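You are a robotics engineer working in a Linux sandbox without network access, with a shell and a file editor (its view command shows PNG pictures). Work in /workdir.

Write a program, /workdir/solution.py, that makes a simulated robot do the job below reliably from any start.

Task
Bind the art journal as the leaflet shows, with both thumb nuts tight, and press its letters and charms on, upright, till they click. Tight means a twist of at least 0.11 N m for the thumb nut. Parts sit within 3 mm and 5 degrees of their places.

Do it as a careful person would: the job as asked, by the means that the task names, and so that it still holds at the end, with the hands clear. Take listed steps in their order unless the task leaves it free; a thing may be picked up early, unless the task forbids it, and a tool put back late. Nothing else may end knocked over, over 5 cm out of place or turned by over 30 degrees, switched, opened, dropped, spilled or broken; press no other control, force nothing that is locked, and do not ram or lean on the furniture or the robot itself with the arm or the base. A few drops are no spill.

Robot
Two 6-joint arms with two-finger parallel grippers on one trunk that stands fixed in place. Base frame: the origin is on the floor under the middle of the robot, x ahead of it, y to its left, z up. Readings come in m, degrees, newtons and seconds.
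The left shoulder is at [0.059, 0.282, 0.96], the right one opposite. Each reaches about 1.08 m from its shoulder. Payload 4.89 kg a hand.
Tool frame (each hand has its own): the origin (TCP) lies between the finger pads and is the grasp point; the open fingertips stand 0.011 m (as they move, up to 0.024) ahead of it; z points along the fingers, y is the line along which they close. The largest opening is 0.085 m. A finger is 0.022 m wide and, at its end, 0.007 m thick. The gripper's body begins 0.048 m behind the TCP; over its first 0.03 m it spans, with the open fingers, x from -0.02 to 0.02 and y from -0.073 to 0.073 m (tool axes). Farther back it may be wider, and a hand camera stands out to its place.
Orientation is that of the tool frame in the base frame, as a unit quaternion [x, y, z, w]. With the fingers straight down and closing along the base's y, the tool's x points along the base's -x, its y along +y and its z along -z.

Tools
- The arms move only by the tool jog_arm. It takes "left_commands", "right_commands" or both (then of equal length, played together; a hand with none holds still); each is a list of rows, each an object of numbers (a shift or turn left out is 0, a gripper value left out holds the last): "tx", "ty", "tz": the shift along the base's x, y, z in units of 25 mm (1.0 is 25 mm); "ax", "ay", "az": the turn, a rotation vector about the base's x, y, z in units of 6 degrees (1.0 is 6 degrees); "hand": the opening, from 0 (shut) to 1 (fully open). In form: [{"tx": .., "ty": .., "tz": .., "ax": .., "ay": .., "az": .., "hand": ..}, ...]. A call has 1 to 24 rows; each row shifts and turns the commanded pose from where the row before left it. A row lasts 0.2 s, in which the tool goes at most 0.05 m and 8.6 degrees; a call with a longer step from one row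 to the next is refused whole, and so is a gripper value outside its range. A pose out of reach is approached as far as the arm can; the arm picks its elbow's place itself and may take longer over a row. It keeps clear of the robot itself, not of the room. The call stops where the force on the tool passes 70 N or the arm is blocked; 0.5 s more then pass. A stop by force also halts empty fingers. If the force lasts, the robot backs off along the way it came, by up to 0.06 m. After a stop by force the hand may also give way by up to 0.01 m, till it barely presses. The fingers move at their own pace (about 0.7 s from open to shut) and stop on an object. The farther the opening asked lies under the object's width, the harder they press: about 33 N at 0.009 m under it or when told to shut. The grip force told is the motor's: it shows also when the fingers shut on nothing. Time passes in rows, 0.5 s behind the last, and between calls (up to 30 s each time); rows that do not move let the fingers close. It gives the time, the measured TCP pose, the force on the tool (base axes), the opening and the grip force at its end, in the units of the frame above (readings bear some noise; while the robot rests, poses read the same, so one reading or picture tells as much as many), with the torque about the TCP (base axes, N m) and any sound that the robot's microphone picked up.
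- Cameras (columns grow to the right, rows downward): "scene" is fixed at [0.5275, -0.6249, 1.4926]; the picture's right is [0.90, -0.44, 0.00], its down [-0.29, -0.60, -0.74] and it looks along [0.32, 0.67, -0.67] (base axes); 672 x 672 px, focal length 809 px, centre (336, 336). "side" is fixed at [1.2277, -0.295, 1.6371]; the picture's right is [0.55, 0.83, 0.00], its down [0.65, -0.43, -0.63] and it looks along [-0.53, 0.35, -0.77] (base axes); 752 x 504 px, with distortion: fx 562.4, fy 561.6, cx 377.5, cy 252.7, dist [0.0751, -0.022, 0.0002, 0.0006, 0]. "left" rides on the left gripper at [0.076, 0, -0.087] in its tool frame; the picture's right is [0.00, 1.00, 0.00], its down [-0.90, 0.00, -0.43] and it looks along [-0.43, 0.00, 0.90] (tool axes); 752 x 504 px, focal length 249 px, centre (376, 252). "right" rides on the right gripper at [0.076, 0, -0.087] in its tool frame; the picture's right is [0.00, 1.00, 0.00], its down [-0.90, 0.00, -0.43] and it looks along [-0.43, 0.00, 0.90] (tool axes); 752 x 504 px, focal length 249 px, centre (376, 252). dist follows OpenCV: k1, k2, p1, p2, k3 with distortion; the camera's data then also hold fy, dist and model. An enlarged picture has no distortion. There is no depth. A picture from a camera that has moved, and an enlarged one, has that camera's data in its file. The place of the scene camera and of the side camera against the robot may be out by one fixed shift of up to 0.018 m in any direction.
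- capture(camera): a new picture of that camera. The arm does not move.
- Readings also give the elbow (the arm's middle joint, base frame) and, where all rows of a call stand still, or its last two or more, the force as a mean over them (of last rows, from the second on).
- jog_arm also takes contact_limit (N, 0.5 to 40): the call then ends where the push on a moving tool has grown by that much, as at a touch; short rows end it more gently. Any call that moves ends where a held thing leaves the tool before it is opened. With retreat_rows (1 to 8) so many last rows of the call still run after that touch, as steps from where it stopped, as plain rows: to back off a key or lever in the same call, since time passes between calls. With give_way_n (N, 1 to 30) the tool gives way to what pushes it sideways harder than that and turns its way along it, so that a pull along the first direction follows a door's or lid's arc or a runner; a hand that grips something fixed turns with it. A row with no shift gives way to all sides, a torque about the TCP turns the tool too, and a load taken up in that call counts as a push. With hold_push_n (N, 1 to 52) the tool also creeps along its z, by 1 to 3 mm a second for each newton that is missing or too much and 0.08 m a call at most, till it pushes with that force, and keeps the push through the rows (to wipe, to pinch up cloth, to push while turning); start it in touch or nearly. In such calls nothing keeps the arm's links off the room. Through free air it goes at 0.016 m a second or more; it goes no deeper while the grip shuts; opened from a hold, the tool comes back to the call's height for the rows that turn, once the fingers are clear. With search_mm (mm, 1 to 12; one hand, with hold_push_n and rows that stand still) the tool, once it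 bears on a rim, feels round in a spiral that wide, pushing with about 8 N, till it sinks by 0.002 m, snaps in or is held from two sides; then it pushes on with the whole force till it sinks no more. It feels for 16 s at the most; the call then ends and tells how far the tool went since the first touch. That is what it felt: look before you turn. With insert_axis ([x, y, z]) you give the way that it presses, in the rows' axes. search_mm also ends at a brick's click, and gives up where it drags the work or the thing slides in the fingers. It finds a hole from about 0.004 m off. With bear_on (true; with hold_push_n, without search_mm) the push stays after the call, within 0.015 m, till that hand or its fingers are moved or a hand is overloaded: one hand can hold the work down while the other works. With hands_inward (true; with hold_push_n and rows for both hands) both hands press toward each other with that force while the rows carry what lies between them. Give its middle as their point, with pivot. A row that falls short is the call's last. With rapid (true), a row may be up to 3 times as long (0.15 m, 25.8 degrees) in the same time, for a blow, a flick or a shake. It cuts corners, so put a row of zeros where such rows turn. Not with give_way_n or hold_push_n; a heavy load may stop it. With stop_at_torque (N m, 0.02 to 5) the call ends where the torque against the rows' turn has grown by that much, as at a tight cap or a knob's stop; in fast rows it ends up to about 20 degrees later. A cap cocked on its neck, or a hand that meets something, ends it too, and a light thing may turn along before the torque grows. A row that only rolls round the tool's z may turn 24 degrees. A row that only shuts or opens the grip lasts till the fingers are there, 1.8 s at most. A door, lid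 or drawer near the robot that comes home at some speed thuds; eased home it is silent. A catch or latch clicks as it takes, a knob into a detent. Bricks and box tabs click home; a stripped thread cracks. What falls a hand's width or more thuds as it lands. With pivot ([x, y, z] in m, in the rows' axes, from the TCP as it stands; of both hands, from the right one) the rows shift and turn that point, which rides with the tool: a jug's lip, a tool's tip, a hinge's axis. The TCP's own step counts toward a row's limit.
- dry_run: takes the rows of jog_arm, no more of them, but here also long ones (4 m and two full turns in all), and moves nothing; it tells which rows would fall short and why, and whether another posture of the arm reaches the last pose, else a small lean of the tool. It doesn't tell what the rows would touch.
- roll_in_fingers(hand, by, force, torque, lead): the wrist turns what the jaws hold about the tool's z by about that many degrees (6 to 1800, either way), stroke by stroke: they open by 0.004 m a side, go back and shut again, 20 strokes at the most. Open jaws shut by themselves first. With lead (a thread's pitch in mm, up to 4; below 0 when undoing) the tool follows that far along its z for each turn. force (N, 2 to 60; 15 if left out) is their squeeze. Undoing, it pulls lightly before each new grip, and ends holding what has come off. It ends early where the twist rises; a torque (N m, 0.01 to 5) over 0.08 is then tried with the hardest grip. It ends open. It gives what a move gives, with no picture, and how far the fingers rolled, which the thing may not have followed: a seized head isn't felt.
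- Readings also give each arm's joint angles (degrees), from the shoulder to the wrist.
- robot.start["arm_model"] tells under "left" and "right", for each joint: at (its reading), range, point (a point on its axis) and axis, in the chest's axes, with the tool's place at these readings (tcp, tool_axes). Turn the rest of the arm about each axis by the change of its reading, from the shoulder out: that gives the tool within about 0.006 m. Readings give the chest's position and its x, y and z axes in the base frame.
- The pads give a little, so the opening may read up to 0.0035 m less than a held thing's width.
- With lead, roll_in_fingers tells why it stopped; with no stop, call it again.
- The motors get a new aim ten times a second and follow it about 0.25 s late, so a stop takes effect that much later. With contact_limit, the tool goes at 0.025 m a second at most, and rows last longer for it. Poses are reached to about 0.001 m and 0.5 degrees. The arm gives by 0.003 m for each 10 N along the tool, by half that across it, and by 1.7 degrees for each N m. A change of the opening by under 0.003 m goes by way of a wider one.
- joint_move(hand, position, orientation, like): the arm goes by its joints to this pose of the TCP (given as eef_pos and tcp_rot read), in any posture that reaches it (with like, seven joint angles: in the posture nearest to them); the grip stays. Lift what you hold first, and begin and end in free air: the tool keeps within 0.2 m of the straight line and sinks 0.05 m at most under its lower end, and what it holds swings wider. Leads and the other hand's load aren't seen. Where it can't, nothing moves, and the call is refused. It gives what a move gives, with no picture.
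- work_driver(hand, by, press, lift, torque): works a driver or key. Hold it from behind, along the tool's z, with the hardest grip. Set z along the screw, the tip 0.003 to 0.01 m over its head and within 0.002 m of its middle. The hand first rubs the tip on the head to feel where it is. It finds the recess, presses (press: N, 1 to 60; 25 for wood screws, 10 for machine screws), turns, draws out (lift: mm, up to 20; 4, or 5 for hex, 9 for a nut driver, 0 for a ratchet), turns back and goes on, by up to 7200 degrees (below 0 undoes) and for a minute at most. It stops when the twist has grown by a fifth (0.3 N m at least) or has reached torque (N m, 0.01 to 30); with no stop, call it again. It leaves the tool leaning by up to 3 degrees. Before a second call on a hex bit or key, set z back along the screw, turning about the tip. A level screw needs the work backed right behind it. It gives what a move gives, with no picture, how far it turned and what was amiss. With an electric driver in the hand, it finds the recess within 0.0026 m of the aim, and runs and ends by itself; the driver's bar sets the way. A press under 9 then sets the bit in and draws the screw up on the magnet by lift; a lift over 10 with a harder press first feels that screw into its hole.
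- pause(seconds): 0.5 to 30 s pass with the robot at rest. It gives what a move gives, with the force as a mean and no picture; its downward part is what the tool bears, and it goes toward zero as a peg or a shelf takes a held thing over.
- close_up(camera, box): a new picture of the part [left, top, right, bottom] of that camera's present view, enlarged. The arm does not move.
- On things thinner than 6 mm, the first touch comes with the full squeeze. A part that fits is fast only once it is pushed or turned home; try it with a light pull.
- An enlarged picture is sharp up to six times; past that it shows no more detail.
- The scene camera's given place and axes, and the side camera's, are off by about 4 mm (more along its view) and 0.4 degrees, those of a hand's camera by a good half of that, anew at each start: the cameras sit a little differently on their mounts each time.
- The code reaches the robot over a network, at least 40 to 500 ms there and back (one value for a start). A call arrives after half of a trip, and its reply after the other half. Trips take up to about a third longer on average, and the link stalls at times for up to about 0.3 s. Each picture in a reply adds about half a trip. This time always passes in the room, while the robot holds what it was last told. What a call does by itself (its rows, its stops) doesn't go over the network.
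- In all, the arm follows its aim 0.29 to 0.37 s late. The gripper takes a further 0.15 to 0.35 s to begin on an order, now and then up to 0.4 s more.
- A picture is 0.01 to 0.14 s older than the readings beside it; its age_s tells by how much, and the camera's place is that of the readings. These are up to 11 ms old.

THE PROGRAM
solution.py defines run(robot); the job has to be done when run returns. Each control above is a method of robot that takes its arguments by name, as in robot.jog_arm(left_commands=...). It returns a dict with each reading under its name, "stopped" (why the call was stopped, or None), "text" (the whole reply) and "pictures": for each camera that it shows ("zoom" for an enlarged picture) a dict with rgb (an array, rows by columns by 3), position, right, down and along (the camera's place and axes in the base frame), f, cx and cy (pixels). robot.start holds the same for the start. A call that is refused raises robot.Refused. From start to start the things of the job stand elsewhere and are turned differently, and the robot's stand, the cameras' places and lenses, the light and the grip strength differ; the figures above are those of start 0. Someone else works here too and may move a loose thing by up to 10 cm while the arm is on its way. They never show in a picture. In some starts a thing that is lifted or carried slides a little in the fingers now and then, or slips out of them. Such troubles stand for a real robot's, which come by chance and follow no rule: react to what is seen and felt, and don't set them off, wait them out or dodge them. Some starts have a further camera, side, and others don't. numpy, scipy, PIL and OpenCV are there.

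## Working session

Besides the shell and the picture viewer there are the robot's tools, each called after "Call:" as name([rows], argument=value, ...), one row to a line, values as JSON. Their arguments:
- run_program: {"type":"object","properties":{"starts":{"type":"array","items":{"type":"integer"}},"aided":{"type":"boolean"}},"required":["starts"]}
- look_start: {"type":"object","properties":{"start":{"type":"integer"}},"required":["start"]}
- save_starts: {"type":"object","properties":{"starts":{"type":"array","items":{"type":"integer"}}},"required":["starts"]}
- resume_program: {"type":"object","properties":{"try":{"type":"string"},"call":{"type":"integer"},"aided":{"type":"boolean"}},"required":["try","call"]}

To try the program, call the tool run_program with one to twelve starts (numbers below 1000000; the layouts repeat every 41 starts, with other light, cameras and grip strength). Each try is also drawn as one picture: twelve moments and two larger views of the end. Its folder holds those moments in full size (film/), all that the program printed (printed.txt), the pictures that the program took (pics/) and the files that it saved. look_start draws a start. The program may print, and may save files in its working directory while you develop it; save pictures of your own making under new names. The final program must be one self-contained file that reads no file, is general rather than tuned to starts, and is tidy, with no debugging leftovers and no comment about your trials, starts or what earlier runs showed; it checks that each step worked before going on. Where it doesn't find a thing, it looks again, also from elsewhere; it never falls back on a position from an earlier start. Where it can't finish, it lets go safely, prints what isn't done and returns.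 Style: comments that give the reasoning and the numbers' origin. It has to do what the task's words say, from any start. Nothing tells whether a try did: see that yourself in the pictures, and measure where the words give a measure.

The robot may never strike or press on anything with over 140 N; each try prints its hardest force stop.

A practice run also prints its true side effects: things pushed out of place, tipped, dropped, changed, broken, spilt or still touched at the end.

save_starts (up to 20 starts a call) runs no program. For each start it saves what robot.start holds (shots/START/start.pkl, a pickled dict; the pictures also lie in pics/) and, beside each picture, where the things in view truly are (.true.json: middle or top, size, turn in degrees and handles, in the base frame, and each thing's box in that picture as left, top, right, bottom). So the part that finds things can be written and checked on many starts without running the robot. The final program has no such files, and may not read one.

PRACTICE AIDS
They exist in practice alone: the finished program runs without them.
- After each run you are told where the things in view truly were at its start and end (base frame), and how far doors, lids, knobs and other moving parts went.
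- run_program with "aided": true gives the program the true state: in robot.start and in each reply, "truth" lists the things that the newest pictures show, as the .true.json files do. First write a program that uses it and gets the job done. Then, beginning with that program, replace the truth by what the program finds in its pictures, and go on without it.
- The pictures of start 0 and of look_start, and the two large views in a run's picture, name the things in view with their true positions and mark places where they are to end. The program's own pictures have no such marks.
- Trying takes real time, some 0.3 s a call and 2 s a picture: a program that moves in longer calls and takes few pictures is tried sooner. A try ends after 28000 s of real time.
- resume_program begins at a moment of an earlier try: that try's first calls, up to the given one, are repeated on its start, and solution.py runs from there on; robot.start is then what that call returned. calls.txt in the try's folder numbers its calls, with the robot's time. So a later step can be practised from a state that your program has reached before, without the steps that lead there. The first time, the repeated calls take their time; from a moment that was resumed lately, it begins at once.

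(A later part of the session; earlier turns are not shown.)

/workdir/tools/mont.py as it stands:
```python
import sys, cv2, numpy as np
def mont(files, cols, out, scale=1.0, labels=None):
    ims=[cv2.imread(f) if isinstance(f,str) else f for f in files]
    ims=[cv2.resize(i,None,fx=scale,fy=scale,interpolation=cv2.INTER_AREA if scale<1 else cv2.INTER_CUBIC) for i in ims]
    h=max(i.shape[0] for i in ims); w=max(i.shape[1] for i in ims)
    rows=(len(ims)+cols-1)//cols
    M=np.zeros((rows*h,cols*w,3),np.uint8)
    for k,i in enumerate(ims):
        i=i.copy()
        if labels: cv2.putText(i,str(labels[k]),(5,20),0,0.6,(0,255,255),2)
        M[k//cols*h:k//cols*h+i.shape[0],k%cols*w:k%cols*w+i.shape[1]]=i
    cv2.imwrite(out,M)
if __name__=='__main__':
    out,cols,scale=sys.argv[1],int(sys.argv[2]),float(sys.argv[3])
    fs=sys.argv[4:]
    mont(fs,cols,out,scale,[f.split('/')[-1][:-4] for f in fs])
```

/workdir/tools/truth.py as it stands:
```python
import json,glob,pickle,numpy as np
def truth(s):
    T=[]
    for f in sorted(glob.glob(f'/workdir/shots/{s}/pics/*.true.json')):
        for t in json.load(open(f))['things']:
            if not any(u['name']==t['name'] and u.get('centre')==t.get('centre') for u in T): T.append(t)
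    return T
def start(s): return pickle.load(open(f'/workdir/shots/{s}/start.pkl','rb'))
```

View /workdir/runs/005_start4/pics/002_right.png

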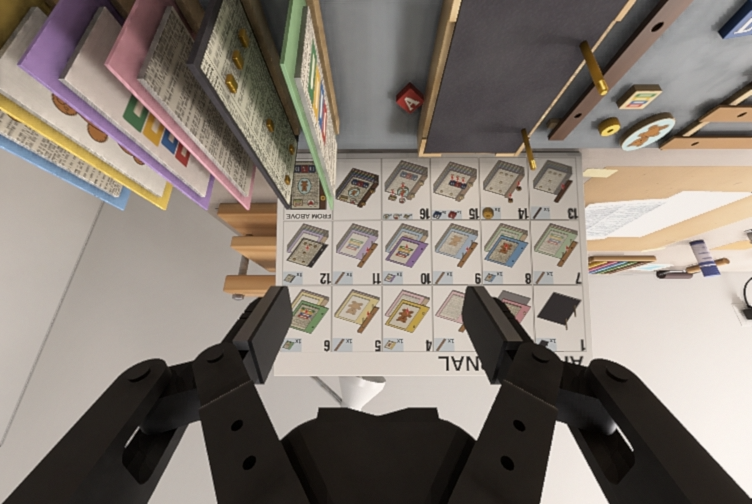

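View /workdir/runs/005_start4/pics/005_zoom.png

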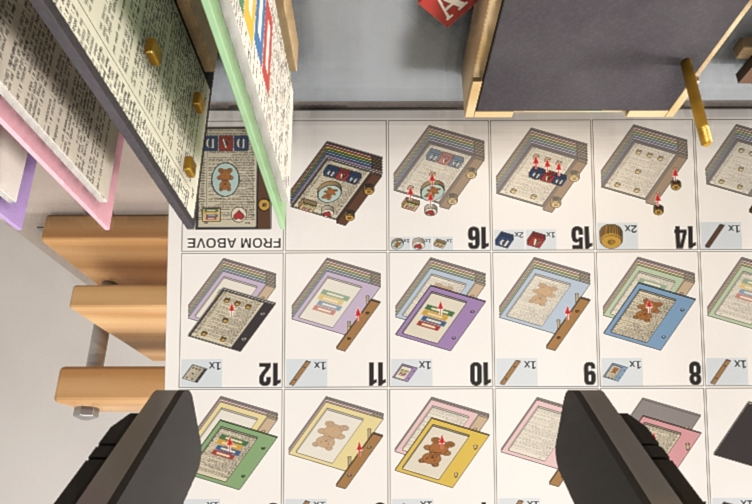

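```bash
cd /workdir; cat > xlib.py <<'E'
import numpy as np, time, os, sys, cv2
from scipy.spatial.transform import Rotation as Rot
D=Rot.from_quat([0,1,0,0])
def ori(yaw=0,pitch=0,roll=0):
    return Rot.from_euler('z',yaw,degrees=True)*Rot.from_euler('y',-pitch,degrees=True)*Rot.from_euler('x',roll,degrees=True)*D
class X:
    def __init__(s,robot):
        s.r=robot; s.st=robot.start
    def pose(s,h): return np.array(s.st[h+'_eef_pos']),Rot.from_quat(s.st[h+'_tcp_rot'])
    def jog(s,h,rows,**k):
        s.st=s.r.jog_arm(**{h+'_commands':rows},**k)
        if s.st['stopped']: print('STOP',s.st['stopped'])
        return s.st
    def go(s,h,p,R=None,hand=None,step=0.04,rest=0,**k):
        p0,R0=s.pose(h)
        if R is None: R=R0
        dv=(R*R0.inv()).as_rotvec(degrees=True); d=np.array(p)-p0
        n=int(max(1,np.ceil(np.linalg.norm(d)/step),np.ceil(np.linalg.norm(dv)/8)))
        row=dict(zip(['tx','ty','tz','ax','ay','az'],map(float,list(d/n/0.025)+list(dv/n/6))))
        if hand is not None: row['hand']=hand
        rows=[row]*n+[{}]*rest
        while rows:
            s.jog(h,rows[:24],**k); rows=rows[24:]
        return s.st
    def show(s,h,tag=''):
        t=s.st
        print(tag,'t',t['time_s'],'p',t[h+'_eef_pos'],'q',t[h+'_tcp_rot'],'F',t[h+'_contact_force'],'T',t[h+'_wrist_torque'],'w',t[h+'_gripper_width'],t[h+'_gripper_force'],t['stopped'])
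    def cap(s,c): return s.r.capture(camera=c)['pictures'][c]
    def zoom(s,c,box): return s.r.close_up(camera=c,box=[int(b) for b in box])['pictures']['zoom']
    def cam_go(s,h,cpos,R,**k):
        p=np.array(cpos)-R.apply([0.076,0,-0.087])
        return s.go(h,p,R,**k)
    def zoom_at(s,h,P,mag):
        p,R=s.pose(h)
        v=R.inv().apply(np.array(P)-p)-[0.076,0,-0.087]
        z=v@[-0.43,0,0.903]; u=376+249*v[1]/z; w=252+249*(v@[-0.903,0,-0.43])/z
        a,b=376/mag,252/mag
        u=np.clip(u,a,752-a); w=np.clip(w,b,504-b)
        return s.zoom(h,[u-a,w-b,u+a,w+b])
E
cat > solution.py <<'E'
import sys; sys.path.insert(0,'/workdir')
from xlib import *
def run(robot):
    x=X(robot); h='right'
    x.go('left',[0.55,0.35,1.1])
    x.go(h,[0.66,0.05,1.05],ori(0,60))
    x.go(h,[0.76,0.05,1.05],ori(0,65),rest=2); x.show(h)
    x.cap(h)
    for y in (0.17,0.04,-0.09):
        x.go(h,[0.76,y,1.05],ori(0,65),rest=2)
        for P in ([0.92,y,0.99],[0.89,y,0.91],[0.87,y,0.825]):
            x.zoom_at(h,P,3.3)
E
```

```text
(no output)
```

Call:
run_program(starts=[4])

```text
start 4: the program ran to its end; ended at 16 s after 16 calls; force stops 0; side effects: none; picture: runs/006_start4/film.png
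truly, at the start (base frame, m): pink journal page middle [0.708, -0.187, 0.843], turned 90.0 degrees; spacer strip middle [0.624, 0.385, 0.799], turned 0.0 degrees; yellow journal page middle [0.708, -0.277, 0.843], turned 90.0 degrees; spacer strip middle [0.666, 0.385, 0.799], turned 0.0 degrees; green journal page middle [0.708, -0.097, 0.843], turned 90.0 degrees; spacer strip middle [0.708, 0.385, 0.799], turned 0.0 degrees; blue journal page middle [0.708, -0.322, 0.843], turned 90.0 degrees; spacer strip middle [0.75, 0.385, 0.799], turned 0.0 degrees; purple journal page middle [0.708, -0.232, 0.843], turned 90.0 degrees; spacer strip middle [0.792, 0.385, 0.799], turned 0.0 degrees; front cover middle [0.708, -0.143, 0.843], turned 90.0 degrees; spine bar middle [0.708, 0.166, 0.8], turned -90.0 degrees; thumb nut middle [0.595, 0.006, 0.791], turned 129.0 degrees; thumb nut middle [0.771, 0.222, 0.795], turned -26.0 degrees; letter tile middle [0.635, -0.037, 0.794], turned -80.0 degrees; letter tile middle [0.735, -0.015, 0.794], turned 139.0 degrees
truly, at the end (base frame, m): pink journal page middle [0.708, -0.187, 0.843], turned 90.0 degrees; spacer strip middle [0.624, 0.385, 0.799], turned 0.0 degrees; yellow journal page middle [0.708, -0.277, 0.843], turned 90.0 degrees; spacer strip middle [0.666, 0.385, 0.799], turned 0.0 degrees; green journal page middle [0.708, -0.097, 0.843], turned 90.0 degrees; spacer strip middle [0.708, 0.385, 0.799], turned 0.0 degrees; blue journal page middle [0.708, -0.322, 0.843], turned 90.0 degrees; spacer strip middle [0.75, 0.385, 0.799], turned 0.0 degrees; purple journal page middle [0.708, -0.232, 0.843], turned 90.0 degrees; spacer strip middle [0.792, 0.385, 0.799], turned 0.0 degrees; front cover middle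 [0.708, -0.143, 0.843], turned 90.0 degrees; spine bar middle [0.708, 0.166, 0.8], turned -90.0 degrees; thumb nut middle [0.595, 0.006, 0.791], turned 129.0 degrees; thumb nut middle [0.771, 0.222, 0.795], turned -26.0 degrees; letter tile middle [0.635, -0.037, 0.794], turned -80.0 degrees; letter tile middle [0.735, -0.015, 0.794], turned 139.0 degrees
 t 7.8 p [0.7578, 0.0516, 1.0462] q [0.0, 0.842, 0.004, 0.539] F [-0.5, -0.2, 0.4] T [0.0, -0.01, -0.01] w 0.0852 0.1 None
```

```bash
cd /workdir; ls runs/006_start4/pics; python3 -c "
import sys,glob,cv2; sys.path.insert(0,'tools')
from mont import mont
fs=sorted(glob.glob('runs/006_start4/pics/*zoom.png'))
ims=[cv2.imread(f)[::-1,::-1] for f in fs]
order=[0,3,6,1,4,7,2,5,8]
mont([ims[i] for i in order],3,'view/leaf.png',0.88)
"
```

```text
000_left.json
000_left.png
000_right.json
000_right.png
000_scene.json
000_scene.png
000_side.json
000_side.png
005_right.json
005_right.png
007_zoom.json
007_zoom.png
008_zoom.json
008_zoom.png
010_zoom.json
010_zoom.png
012_zoom.json
012_zoom.png
013_zoom.json
013_zoom.png
014_zoom.json
014_zoom.png
017_zoom.json
017_zoom.png
018_zoom.json
018_zoom.png
019_zoom.json
019_zoom.png
```

View /workdir/view/leaf.png

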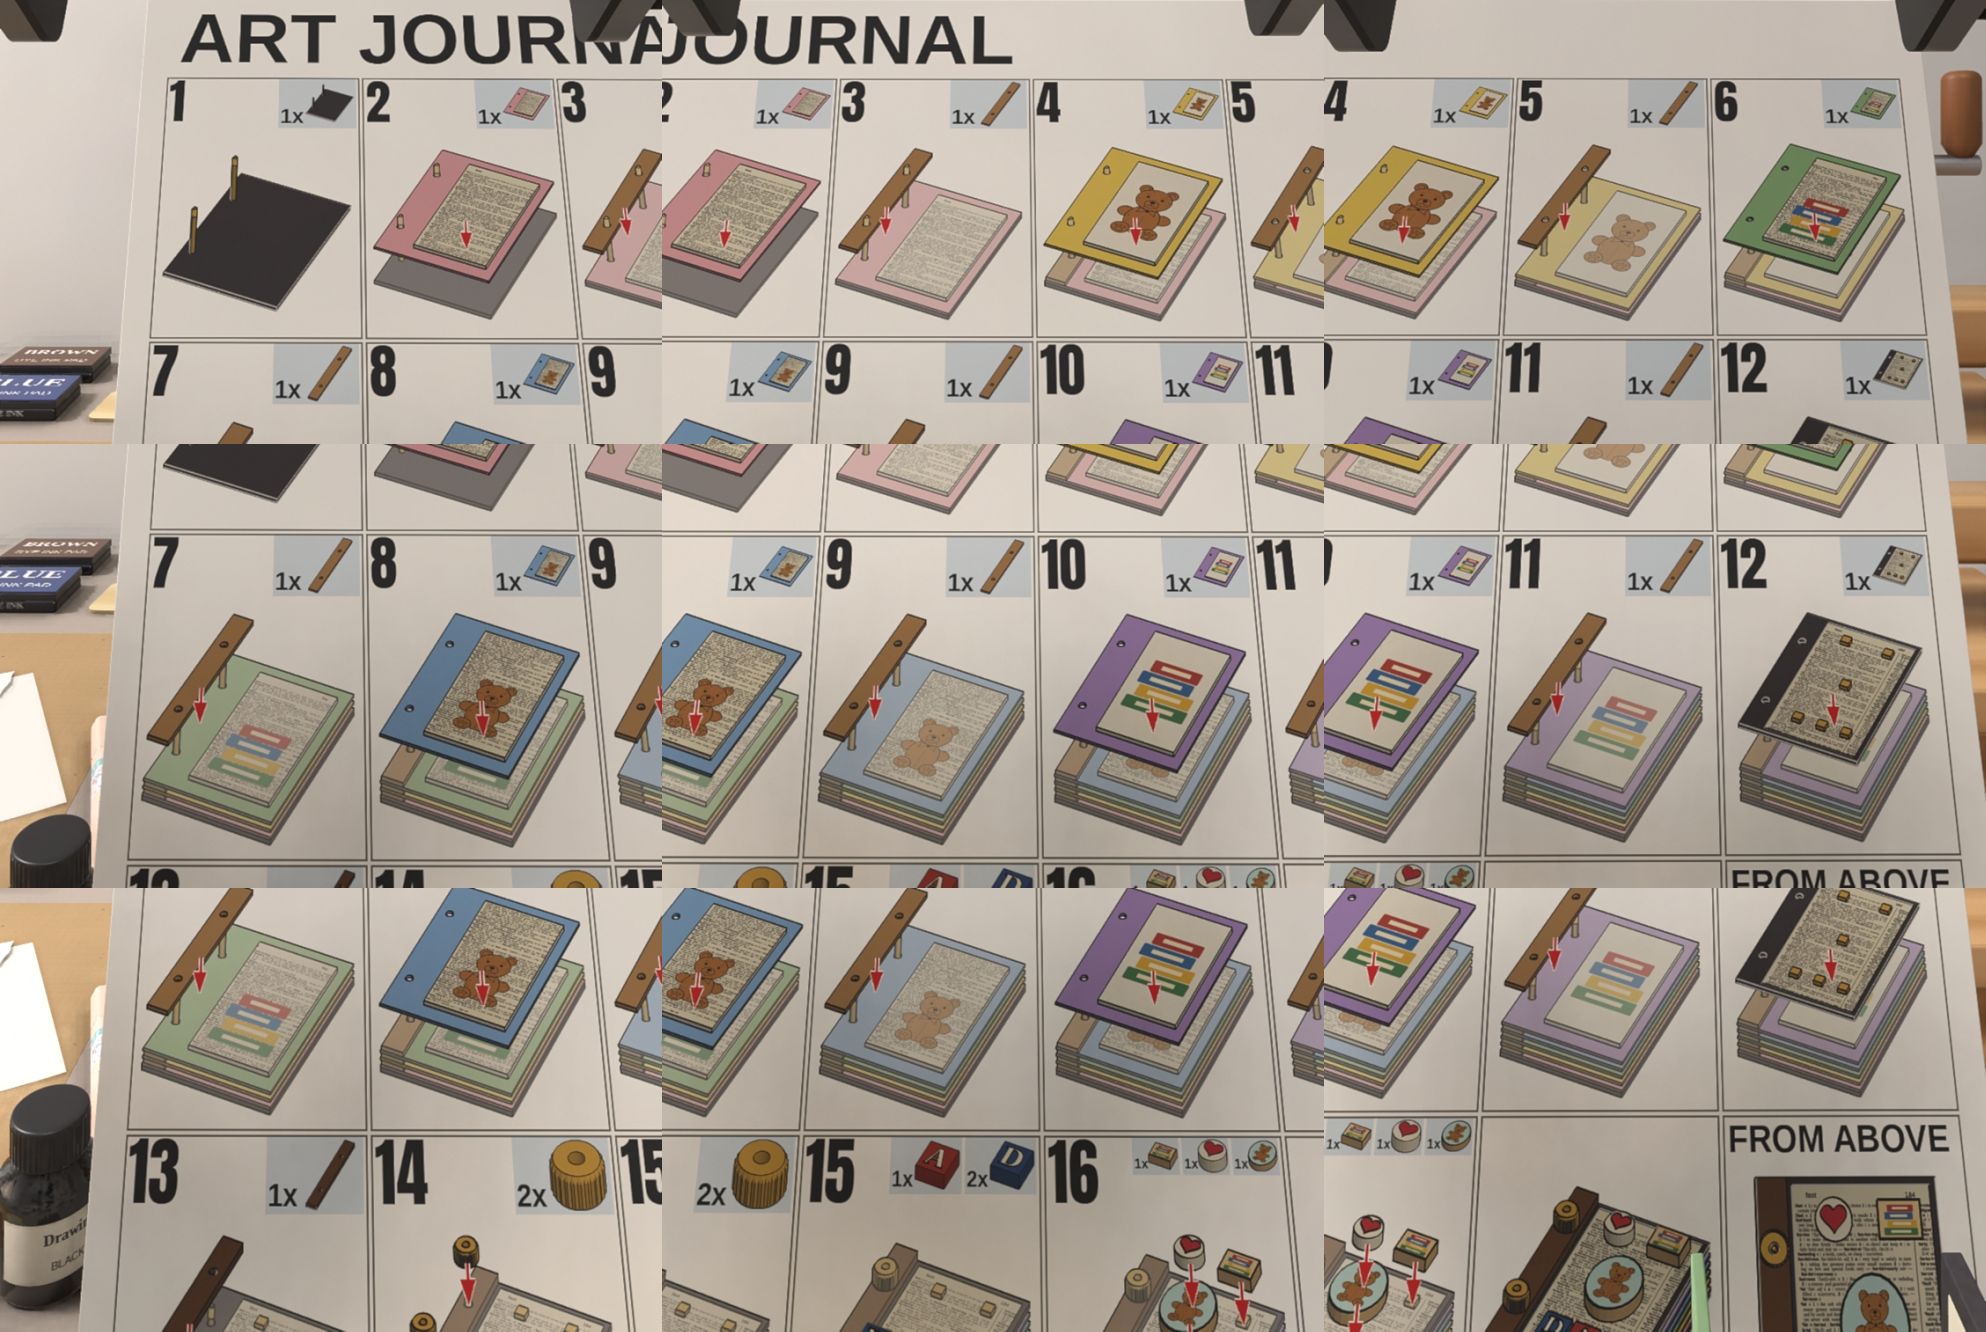

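```bash
cd /workdir
cat > solution.py <<'E'
import sys; sys.path.insert(0,'/workdir')
from xlib import *
def run(robot):
    x=X(robot); h='right'
    x.go('left',[0.55,0.45,1.1])
    x.go(h,[0.66,0.05,1.05],ori(0,30))
    x.go(h,[0.76,0.0,0.97],ori(0,35),rest=2)
    for y,yy in ((0.1,0.1),(0.0,-0.03),(-0.02,-0.11)):
        x.go(h,[0.76,y,0.97],ori(0,35),rest=2)
        x.zoom_at(h,[0.87,yy,0.815],4)
    # jig from above
    x.go(h,[0.76,0.06,0.95],ori(0,-10),rest=2); x.cap(h); x.zoom_at(h,[0.708,0.06,0.82],2)
    # jig from the front
    x.go(h,[0.60,0.06,0.90],ori(0,35),rest=2); x.cap(h); x.zoom_at(h,[0.68,0.08,0.82],2)
    x.go(h,[0.76,0.24,0.90],ori(0,-10),rest=2); x.cap(h); x.zoom_at(h,[0.76,0.24,0.79],3)
    x.go(h,[0.76,-0.2,1.0],ori(0,-10),rest=2); x.cap(h)
    x.go(h,[0.60,-0.2,0.93],ori(0,35),rest=2); x.cap(h); x.zoom_at(h,[0.66,-0.2,0.84],2)
E
```

```text
(no output)
```

Call:
run_program(starts=[4])

```text
start 4: the program ran to its end; ended at 28 s after 23 calls; force stops 0; side effects: none; picture: runs/007_start4/film.png
truly, at the start (base frame, m): pink journal page middle [0.708, -0.187, 0.843], turned 90.0 degrees; spacer strip middle [0.624, 0.385, 0.799], turned 0.0 degrees; yellow journal page middle [0.708, -0.277, 0.843], turned 90.0 degrees; spacer strip middle [0.666, 0.385, 0.799], turned 0.0 degrees; green journal page middle [0.708, -0.097, 0.843], turned 90.0 degrees; spacer strip middle [0.708, 0.385, 0.799], turned 0.0 degrees; blue journal page middle [0.708, -0.322, 0.843], turned 90.0 degrees; spacer strip middle [0.75, 0.385, 0.799], turned 0.0 degrees; purple journal page middle [0.708, -0.232, 0.843], turned 90.0 degrees; spacer strip middle [0.792, 0.385, 0.799], turned 0.0 degrees; front cover middle [0.708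, -0.143, 0.843], turned 90.0 degrees; spine bar middle [0.708, 0.166, 0.8], turned -90.0 degrees; thumb nut middle [0.595, 0.006, 0.791], turned 129.0 degrees; thumb nut middle [0.771, 0.222, 0.795], turned -26.0 degrees; letter tile middle [0.635, -0.037, 0.794], turned -80.0 degrees; letter tile middle [0.735, -0.015, 0.794], turned 139.0 degrees
truly, at the end (base frame, m): pink journal page middle [0.708, -0.187, 0.843], turned 90.0 degrees; spacer strip middle [0.624, 0.385, 0.799], turned 0.0 degrees; yellow journal page middle [0.708, -0.277, 0.843], turned 90.0 degrees; spacer strip middle [0.666, 0.385, 0.799], turned 0.0 degrees; green journal page middle [0.708, -0.097, 0.843], turned 90.0 degrees; spacer strip middle [0.708, 0.385, 0.799], turned 0.0 degrees; blue journal page middle [0.708, -0.322, 0.843], turned 90.0 degrees; spacer strip middle [0.75, 0.385, 0.799], turned 0.0 degrees; purple journal page middle [0.708, -0.232, 0.843], turned 90.0 degrees; spacer strip middle [0.792, 0.385, 0.799], turned 0.0 degrees; front cover middle [0.708, -0.143, 0.843], turned 90.0 degrees; spine bar middle [0.708, 0.166, 0.8], turned -90.0 degrees; thumb nut middle [0.595, 0.006, 0.791], turned 129.0 degrees; thumb nut middle [0.771, 0.222, 0.795], turned -26.0 degrees; letter tile middle [0.635, -0.037, 0.794], turned -80.0 degrees; letter tile middle [0.735, -0.015, 0.794], turned 139.0 degrees
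```

```bash
cd /workdir; python3 -c "
import sys,glob,cv2; sys.path.insert(0,'tools')
from mont import mont
fs=sorted(f for f in glob.glob('runs/007_start4/pics/*.png') if '000_' not in f)
print(fs)
ims=[cv2.imread(f)[::-1,::-1] for f in fs]
mont(ims[:6],2,'view/a.png',1,[f[-13:] for f in fs])
mont(ims[6:],2,'view/b.png',1,[f[-13:] for f in fs[6:]])
"
```

```text
['runs/007_start4/pics/006_zoom.png', 'runs/007_start4/pics/008_zoom.png', 'runs/007_start4/pics/011_zoom.png', 'runs/007_start4/pics/013_right.png', 'runs/007_start4/pics/014_zoom.png', 'runs/007_start4/pics/017_right.png', 'runs/007_start4/pics/018_zoom.png', 'runs/007_start4/pics/020_right.png', 'runs/007_start4/pics/021_zoom.png', 'runs/007_start4/pics/024_right.png', 'runs/007_start4/pics/026_right.png', 'runs/007_start4/pics/027_zoom.png']
```

View /workdir/view/a.png

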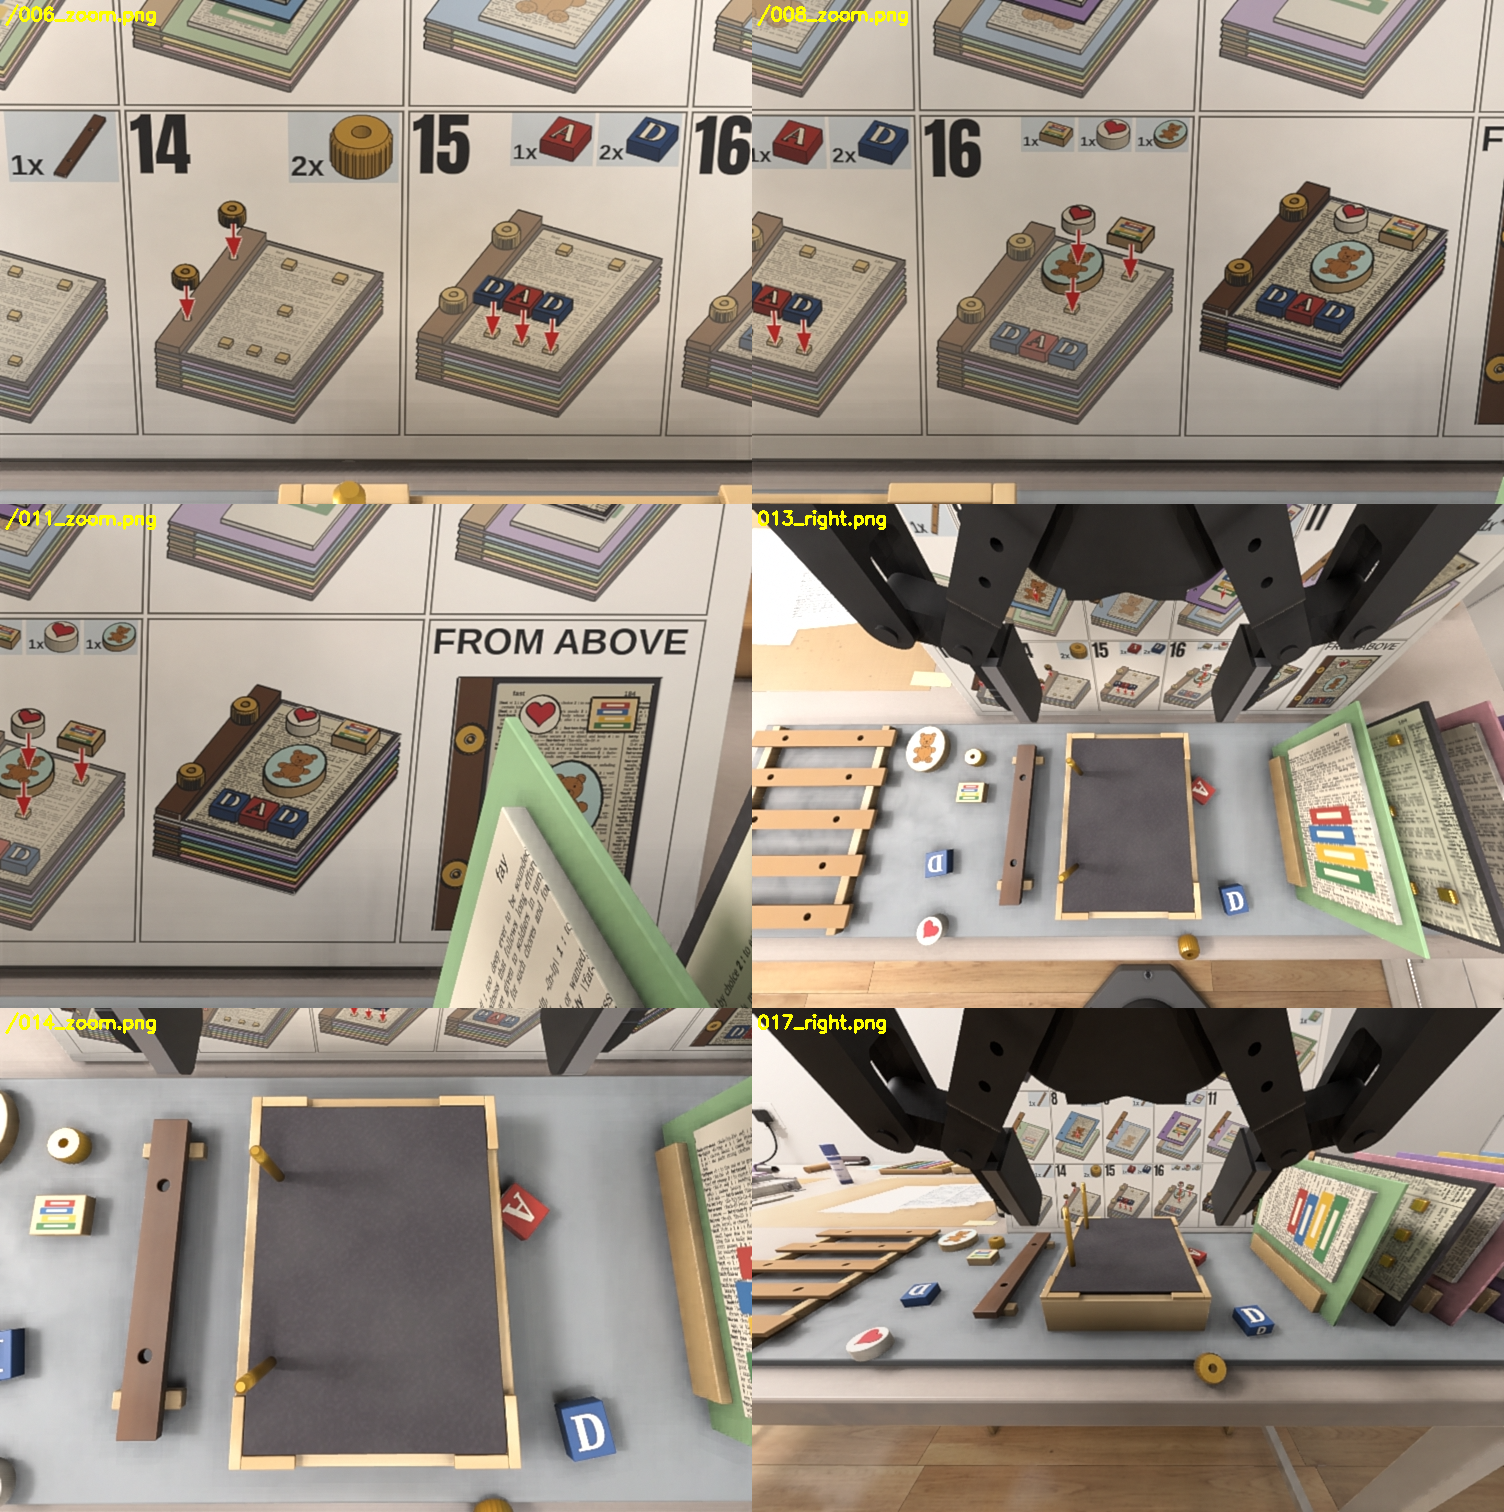

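View /workdir/view/b.png

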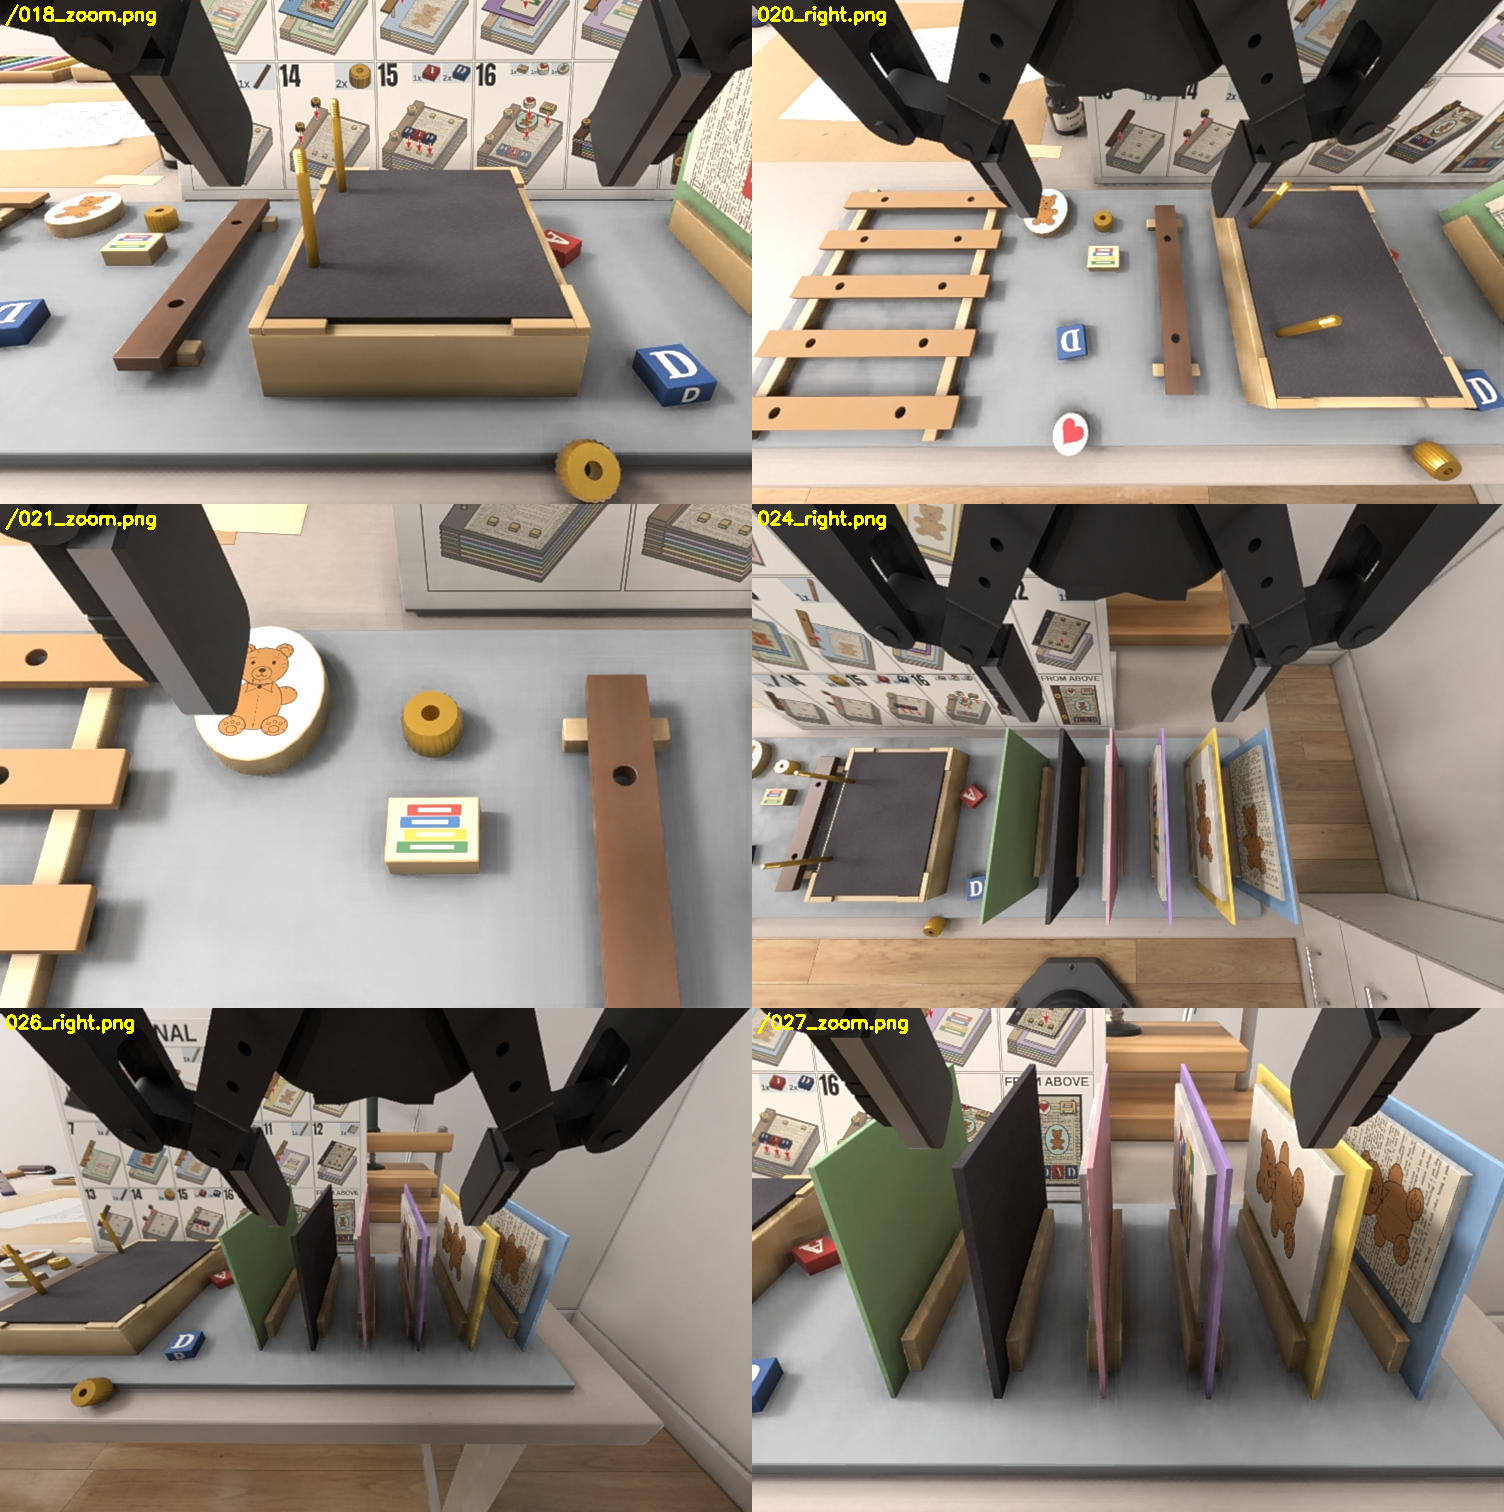

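```bash
cd /workdir; python3 -c "
import sys; sys.path.insert(0,'tools')
from truth import *
from scipy.spatial.transform import Rotation as Rot
for s in range(0,41,2):
    d=start(s); out=[]
    for h in ('left','right'):
        c=d['pictures'][h]; R=Rot.from_quat(d[h+'_tcp_rot']).inv()
        out.append((R.apply(c['position']-np.array(d[h+'_eef_pos'])).round(3).tolist(),R.apply(c['along']).round(2).tolist(),R.apply(c['right']).round(1).tolist(),c['f'],c['rgb'].shape[:2],'dist' in c))
    print(s,out[0],out[1][3], d['pictures']['scene']['rgb'].shape[:2], d['pictures']['scene']['f'])
"
```

```text
0 ([0.076, -0.0, -0.086], [-0.43, -0.0, 0.9], [-0.0, 1.0, 0.0], 249.1, (504, 752), False) 249.1 (672, 672) 809.2
2 ([0.076, -0.001, -0.086], [-0.43, -0.0, 0.9], [-0.0, 1.0, 0.0], 249.1, (504, 752), False) 249.1 (672, 672) 888.1
4 ([0.076, 0.001, -0.086], [-0.43, 0.0, 0.9], [0.0, 1.0, 0.0], 249.1, (504, 752), False) 249.1 (672, 672) 844.5
6 ([0.076, -0.0, -0.086], [-0.43, 0.0, 0.9], [0.0, 1.0, -0.0], 249.1, (504, 752), False) 249.1 (672, 672) 923.2
8 ([0.075, -0.001, -0.086], [-0.43, 0.0, 0.9], [0.0, 1.0, -0.0], 249.1, (504, 752), False) 249.1 (672, 672) 678.5
10 ([0.077, 0.0, -0.086], [-0.43, 0.0, 0.9], [0.0, 1.0, -0.0], 249.1, (504, 752), False) 249.1 (672, 672) 728.1
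12 ([0.075, 0.001, -0.086], [-0.43, -0.0, 0.9], [-0.0, 1.0, 0.0], 249.1, (504, 752), False) 249.1 (672, 672) 593.6
14 ([0.075, -0.001, -0.086], [-0.43, 0.0, 0.9], [-0.0, 1.0, -0.0], 249.1, (504, 752), False) 249.1 (672, 672) 734.3
16 ([0.076, -0.0, -0.086], [-0.43, -0.0, 0.9], [-0.0, 1.0, 0.0], 249.1, (504, 752), False) 249.1 (672, 672) 741.5
18 ([0.076, 0.001, -0.086], [-0.43, -0.0, 0.9], [-0.0, 1.0, 0.0], 249.1, (504, 752), False) 249.1 (672, 672) 701.5
20 ([0.075, 0.0, -0.086], [-0.43, -0.0, 0.9], [-0.0, 1.0, 0.0], 249.1, (504, 752), False) 249.1 (672, 672) 658.8
22 ([0.076, 0.0, -0.086], [-0.43, -0.0, 0.9], [-0.0, 1.0, 0.0], 249.1, (504, 752), False) 249.1 (672, 672) 624.2
24 ([0.077, -0.0, -0.085], [-0.43, -0.0, 0.9], [-0.0, 1.0, -0.0], 249.1, (504, 752), False) 249.1 (672, 672) 741.0
26 ([0.076, 0.001, -0.086], [-0.43, -0.0, 0.9], [0.0, 1.0, 0.0], 249.1, (504, 752), False) 249.1 (672, 672) 621.1
28 ([0.075, 0.0, -0.086], [-0.43, 0.0, 0.9], [0.0, 1.0, -0.0], 249.1, (504, 752), False) 249.1 (672, 672) 712.6
30 ([0.075, 0.0, -0.086], [-0.43, 0.0, 0.9], [-0.0, 1.0, -0.0], 249.1, (504, 752), False) 249.1 (672, 672) 791.7
32 ([0.076, -0.001, -0.086], [-0.43, 0.0, 0.9], [0.0, 1.0, -0.0], 249.1, (504, 752), False) 249.1 (672, 672) 923.2
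34 ([0.076, 0.0, -0.086], [-0.43, -0.0, 0.9], [-0.0, 1.0, 0.0], 249.1, (504, 752), False) 249.1 (672, 672) 644.2
36 ([0.076, 0.001, -0.086], [-0.43, 0.0, 0.9], [0.0, 1.0, -0.0], 249.1, (504, 752), False) 249.1 (672, 672) 644.4
38 ([0.076, 0.001, -0.085], [-0.43, -0.0, 0.9], [0.0, 1.0, 0.0], 249.1, (504, 752), False) 249.1 (672, 672) 703.1
40 ([0.076, -0.001, -0.086], [-0.43, -0.0, 0.9], [0.0, 1.0, 0.0], 249.1, (504, 752), False) 249.1 (672, 672) 852.8
```

```bash
cd /workdir; cat > solution.py <<'E'
import sys; sys.path.insert(0,'/workdir')
from xlib import *
import pickle
def run(robot):
    x=X(robot); O=np.array([0.708,0.0,0.0]); log=[]
    t0=time.time()
    def look(h,P,dist,yaw,pitch,roll,mag):
        R=ori(yaw,pitch)*Rot.from_euler('z',roll,degrees=True)
        d=R.apply([-0.57,0,0.82]); d/=np.linalg.norm(d)
        x.cam_go(h,np.array(P)-dist*d,R,rest=2)
        z=x.zoom_at(h,P,mag); log.append((h,z,dict(x.st))); x.show(h,'%.0f'%(time.time()-t0)); print(x.st[h+'_joint angles'])
    x.go('right',[0.5,-0.4,1.1])
    T=O+[0.10,0.06,0.84]
    for h,s in (('left',1),('right',-1)):
        for yaw,pitch,roll,dist in ((0,10,0,0.3),(-50*s,0,0,0.3),(-20*s,35,0,0.3),(30*s,10,0,0.3),(-10*s,-10,0,0.3),(-10*s,15,0,0.22)):
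            look(h,T,dist,yaw,pitch,roll,1.8)
        x.go(h,[0.5,0.4*s,1.1],ori())
    pickle.dump(log,open('log.pkl','wb'))
    # gripper geometry
    x.go('left',[0.5,0.15,1.0],ori(90)); 
    x.go('right',[0.45,-0.15,1.03],ori(90,60),rest=2)
    for w in (1,0.35,0):
        x.jog('left',[{'hand':w}]*4); x.show('left'); x.zoom_at('right',[0.5,0.15,1.07],2)
    x.go('left',[0.5,0.15,1.0],ori(0),rest=2); x.zoom_at('right',[0.5,0.15,1.07],2);  x.show('left')
    # command semantics
    for k in range(4):
        x.jog('left',[{'tz':0.0}]); x.show('left')
    x.jog('left',[{'tx':1.6}]*2); x.show('left')
    x.jog('left',[{}]); x.show('left')
    x.jog('left',[{'tx':-1.6}]*2); x.show('left')
    x.jog('left',[{'tx':0.02}]); x.show('left')
    x.jog('left',[{}]); x.show('left')
    print(time.time()-t0)
E
```

```text
(no output)
```

Call:
run_program(starts=[4])

```text
start 4: the program ran to its end; ended at 68 s after 46 calls; force stops 0; side effects: none; picture: runs/008_start4/film.png
truly, at the start (base frame, m): pink journal page middle [0.708, -0.187, 0.843], turned 90.0 degrees; spacer strip middle [0.624, 0.385, 0.799], turned 0.0 degrees; yellow journal page middle [0.708, -0.277, 0.843], turned 90.0 degrees; spacer strip middle [0.666, 0.385, 0.799], turned 0.0 degrees; green journal page middle [0.708, -0.097, 0.843], turned 90.0 degrees; spacer strip middle [0.708, 0.385, 0.799], turned 0.0 degrees; blue journal page middle [0.708, -0.322, 0.843], turned 90.0 degrees; spacer strip middle [0.75, 0.385, 0.799], turned 0.0 degrees; purple journal page middle [0.708, -0.232, 0.843], turned 90.0 degrees; spacer strip middle [0.792, 0.385, 0.799], turned 0.0 degrees; front cover middle [0.708, -0.143, 0.843], turned 90.0 degrees; spine bar middle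 [0.708, 0.166, 0.8], turned -90.0 degrees; thumb nut middle [0.595, 0.006, 0.791], turned 129.0 degrees; thumb nut middle [0.771, 0.222, 0.795], turned -26.0 degrees; letter tile middle [0.635, -0.037, 0.794], turned -80.0 degrees; letter tile middle [0.735, -0.015, 0.794], turned 139.0 degrees
truly, at the end (base frame, m): pink journal page middle [0.708, -0.187, 0.843], turned 90.0 degrees; spacer strip middle [0.624, 0.385, 0.799], turned 0.0 degrees; yellow journal page middle [0.708, -0.277, 0.843], turned 90.0 degrees; spacer strip middle [0.666, 0.385, 0.799], turned 0.0 degrees; green journal page middle [0.708, -0.097, 0.843], turned 90.0 degrees; spacer strip middle [0.708, 0.385, 0.799], turned 0.0 degrees; blue journal page middle [0.708, -0.322, 0.843], turned 90.0 degrees; spacer strip middle [0.75, 0.385, 0.799], turned 0.0 degrees; purple journal page middle [0.708, -0.232, 0.843], turned 90.0 degrees; spacer strip middle [0.792, 0.385, 0.799], turned 0.0 degrees; front cover middle [0.708, -0.143, 0.843], turned 90.0 degrees; spine bar middle [0.708, 0.166, 0.8], turned -90.0 degrees; thumb nut middle [0.595, 0.006, 0.791], turned 129.0 degrees; thumb nut middle [0.771, 0.222, 0.795], turned -26.0 degrees; letter tile middle [0.635, -0.037, 0.794], turned -80.0 degrees; letter tile middle [0.735, -0.015, 0.794], turned 139.0 degrees
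, -0.015, 0.9978] q [-0.423, 0.906, 0.001, 0.001] F [-0.1, 0.1, 0.0] T [-0.01, -0.01, -0.02] w 0.0852 0.2 None
[20.8, 43.9, 0.0, 49.9, 93.9, 89.8, -29.3]
48 t 29.8 p [0.6469, 0.0022, 0.9148] q [-0.166, 0.939, 0.052, 0.297] F [0.0, -0.5, -0.4] T [-0.01, 0.0, 0.0] w 0.0852 0.1 None
[26.3, 29.8, 0.0, 104.3, 169.0, 93.7, 5.0]
53 t 32.7 p [0.7045, 0.1184, 0.9812] q [0.258, 0.962, -0.023, 0.083] F [-0.5, 0.3, 0.1] T [-0.01, 0.0, 0.04] w 0.0852 0.2 None
[33.2, 49.8, 0.0, 43.4, 97.6, 98.8, 62.9]
57 t 35.3 p [0.7421, 0.0483, 1.0144] q [-0.087, 0.992, -0.007, -0.086] F [-0.5, -0.6, 0.0] T [0.0, -0.02, 0.01] w 0.0852 0.1 None
[24.4, 67.2, 0.0, 1.1, 58.8, 87.5, 14.2]
61 t 37.6 p [0.7358, 0.0513, 0.9164] q [-0.086, 0.988, 0.013, 0.13] F [-0.5, -0.1, -0.7] T [0.05, 0.01, -0.01] w 0.0852 0.1 None
[26.8, 43.7, 0.0, 67.6, 125.7, 94.1, 16.3]
 t 50.1 p [0.4976, 0.1543, 1.0002] q [0.707, -0.707, -0.001, -0.001] F [-1.4, -0.6, -0.3] T [0.05, 0.01, 0.02] w 0.0855 0.1 None
 t 52.5 p [0.4977, 0.1543, 1.0002] q [0.707, -0.707, -0.001, -0.001] F [0.3, 1.1, 0.6] T [-0.04, 0.06, -0.02] w 0.0301 0.1 None
 t 54.7 p [0.4977, 0.1543, 1.0002] q [0.707, -0.707, -0.001, -0.001] F [0.6, -0.8, -0.6] T [0.02, -0.03, -0.03] w 0.0001 30.2 None
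 t 58.7 p [0.5022, 0.1482, 0.9985] q [-0.002, 1.0, -0.001, 0.001] F [0.5, 1.0, 0.3] T [0.01, 0.03, 0.01] w 0.0001 30.2 None
 t 59.9 p [0.5022, 0.1482, 0.9985] q [-0.002, 1.0, -0.001, 0.001] F [-0.6, 0.4, -0.6] T [-0.01, 0.03, 0.0] w 0.0001 30.5 None
 t 60.9 p [0.5022, 0.1482, 0.9985] q [-0.002, 1.0, -0.001, 0.001] F [-0.5, 0.1, -0.2] T [0.01, 0.03, 0.02] w 0.0001 30.4 None
 t 61.9 p [0.5022, 0.1482, 0.9985] q [-0.002, 1.0, -0.001, 0.001] F [0.2, 0.7, -0.4] T [0.01, 0.02, 0.01] w 0.0001 29.9 None
 t 62.8 p [0.5022, 0.1482, 0.9985] q [-0.002, 1.0, -0.001, 0.001] F [-0.2, -0.1, -0.6] T [-0.02, 0.03, 0.0] w 0.0001 30.3 None
 t 64.0 p [0.5831, 0.147, 1.0002] q [-0.002, 1.0, -0.001, -0.001] F [-0.6, 0.3, 0.1] T [-0.01, -0.01, -0.01] w 0.0001 30.5 None
 t 65.1 p [0.5826, 0.1471, 1.0002] q [-0.002, 1.0, -0.001, 0.001] F [-0.6, -0.6, 0.1] T [0.01, -0.03, -0.02] w 0.0001 30.4 None
 t 66.3 p [0.5029, 0.1452, 1.0018] q [-0.002, 1.0, -0.001, 0.003] F [0.5, 0.1, -0.1] T [0.03, 0.04, -0.02] w 0.0001 30.1 None
 t 67.2 p [0.503, 0.1462, 1.002] q [-0.002, 1.0, -0.001, 0.001] F [0.3, 0.2, 0.5] T [-0.05, -0.01, 0.01] w 0.0001 29.9 None
 t 68.2 p [0.503, 0.1462, 1.002] q [-0.002, 1.0, -0.001, 0.001] F [-0.4, 0.4, 0.2] T [0.01, 0.02, 0.02] w 0.0001 30.6 None
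108.34020686149597
```

```bash
cd /workdir; head -16 runs/008_start4/printed.txt; python3 -c "
import sys,glob,cv2; sys.path.insert(0,'tools')
from mont import mont
fs=sorted(f for f in glob.glob('runs/008_start4/pics/*.png') if '000_' not in f)
ims=[cv2.imread(f)[::-1,::-1] for f in fs]
mont(ims[:12],4,'view/a.png',0.5,[f[-13:] for f in fs])
mont(ims[12:],2,'view/b.png',1,[f[-13:] for f in fs[12:]])
"
```

```text
7 t 4.1 p [0.6866, 0.059, 0.9812] q [0.0, 0.996, 0.001, 0.087] F [0.5, 0.1, -0.7] T [0.01, -0.05, -0.01] w 0.0855 0.0 None
[20.5, 28.9, 0.0, 80.3, 118.5, 93.6, 20.2]
11 t 6.9 p [0.7446, 0.1345, 0.9995] q [0.422, 0.907, -0.002, -0.002] F [0.6, -0.7, -1.0] T [0.01, -0.02, -0.01] w 0.0855 0.1 None
[12.2, 35.1, 0.0, 64.6, 99.4, 89.8, -37.7]
16 t 9.5 p [0.6525, 0.1185, 0.9169] q [0.167, 0.938, -0.051, 0.298] F [-0.3, -0.6, -0.3] T [0.0, 0.01, -0.01] w 0.0855 0.1 None
[14.1, 23.2, 0.0, 115.3, 173.5, 86.7, -5.0]
21 t 12.3 p [0.6994, -0.0027, 0.9789] q [-0.259, 0.962, 0.022, 0.085] F [0.1, -0.3, 0.2] T [0.0, 0.02, -0.02] w 0.0855 0.1 None
[26.0, 37.0, 0.0, 66.7, 109.4, 98.3, 55.7]
25 t 14.9 p [0.7426, 0.072, 1.0135] q [0.088, 0.992, 0.008, -0.085] F [0.3, 0.3, 0.6] T [0.01, 0.0, 0.02] w 0.0855 0.2 None
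[16.6, 45.7, 0.0, 42.5, 78.5, 88.9, 6.4]
29 t 17.1 p [0.739, 0.0724, 0.9195] q [0.086, 0.988, -0.012, 0.128] F [-0.6, -0.6, -0.8] T [-0.02, 0.0, 0.0] w 0.0855 0.0 None
[17.6, 35.3, 0.0, 81.9, 131.8, 91.8, 7.3]
39 t 24.4 p [0.6834, 0.0633, 0.983] q [0.002, 0.996, 0.0, 0.085] F [0.8, 0.5, 0.7] T [-0.04, 0.01, 0.0] w 0.0852 0.0 None
[29.5, 38.4, 0.0, 64.3, 111.1, 94.8, 29.4]
44 t 27.2 p [0.7475, -0.015, 0.9978] q [-0.423, 0.906, 0.001, 0.001] F [-0.1, 0.1, 0.0] T [-0.01, -0.01, -0.02] w 0.0852 0.2 None
[20.8, 43.9, 0.0, 49.9, 93.9, 89.8, -29.3]
```

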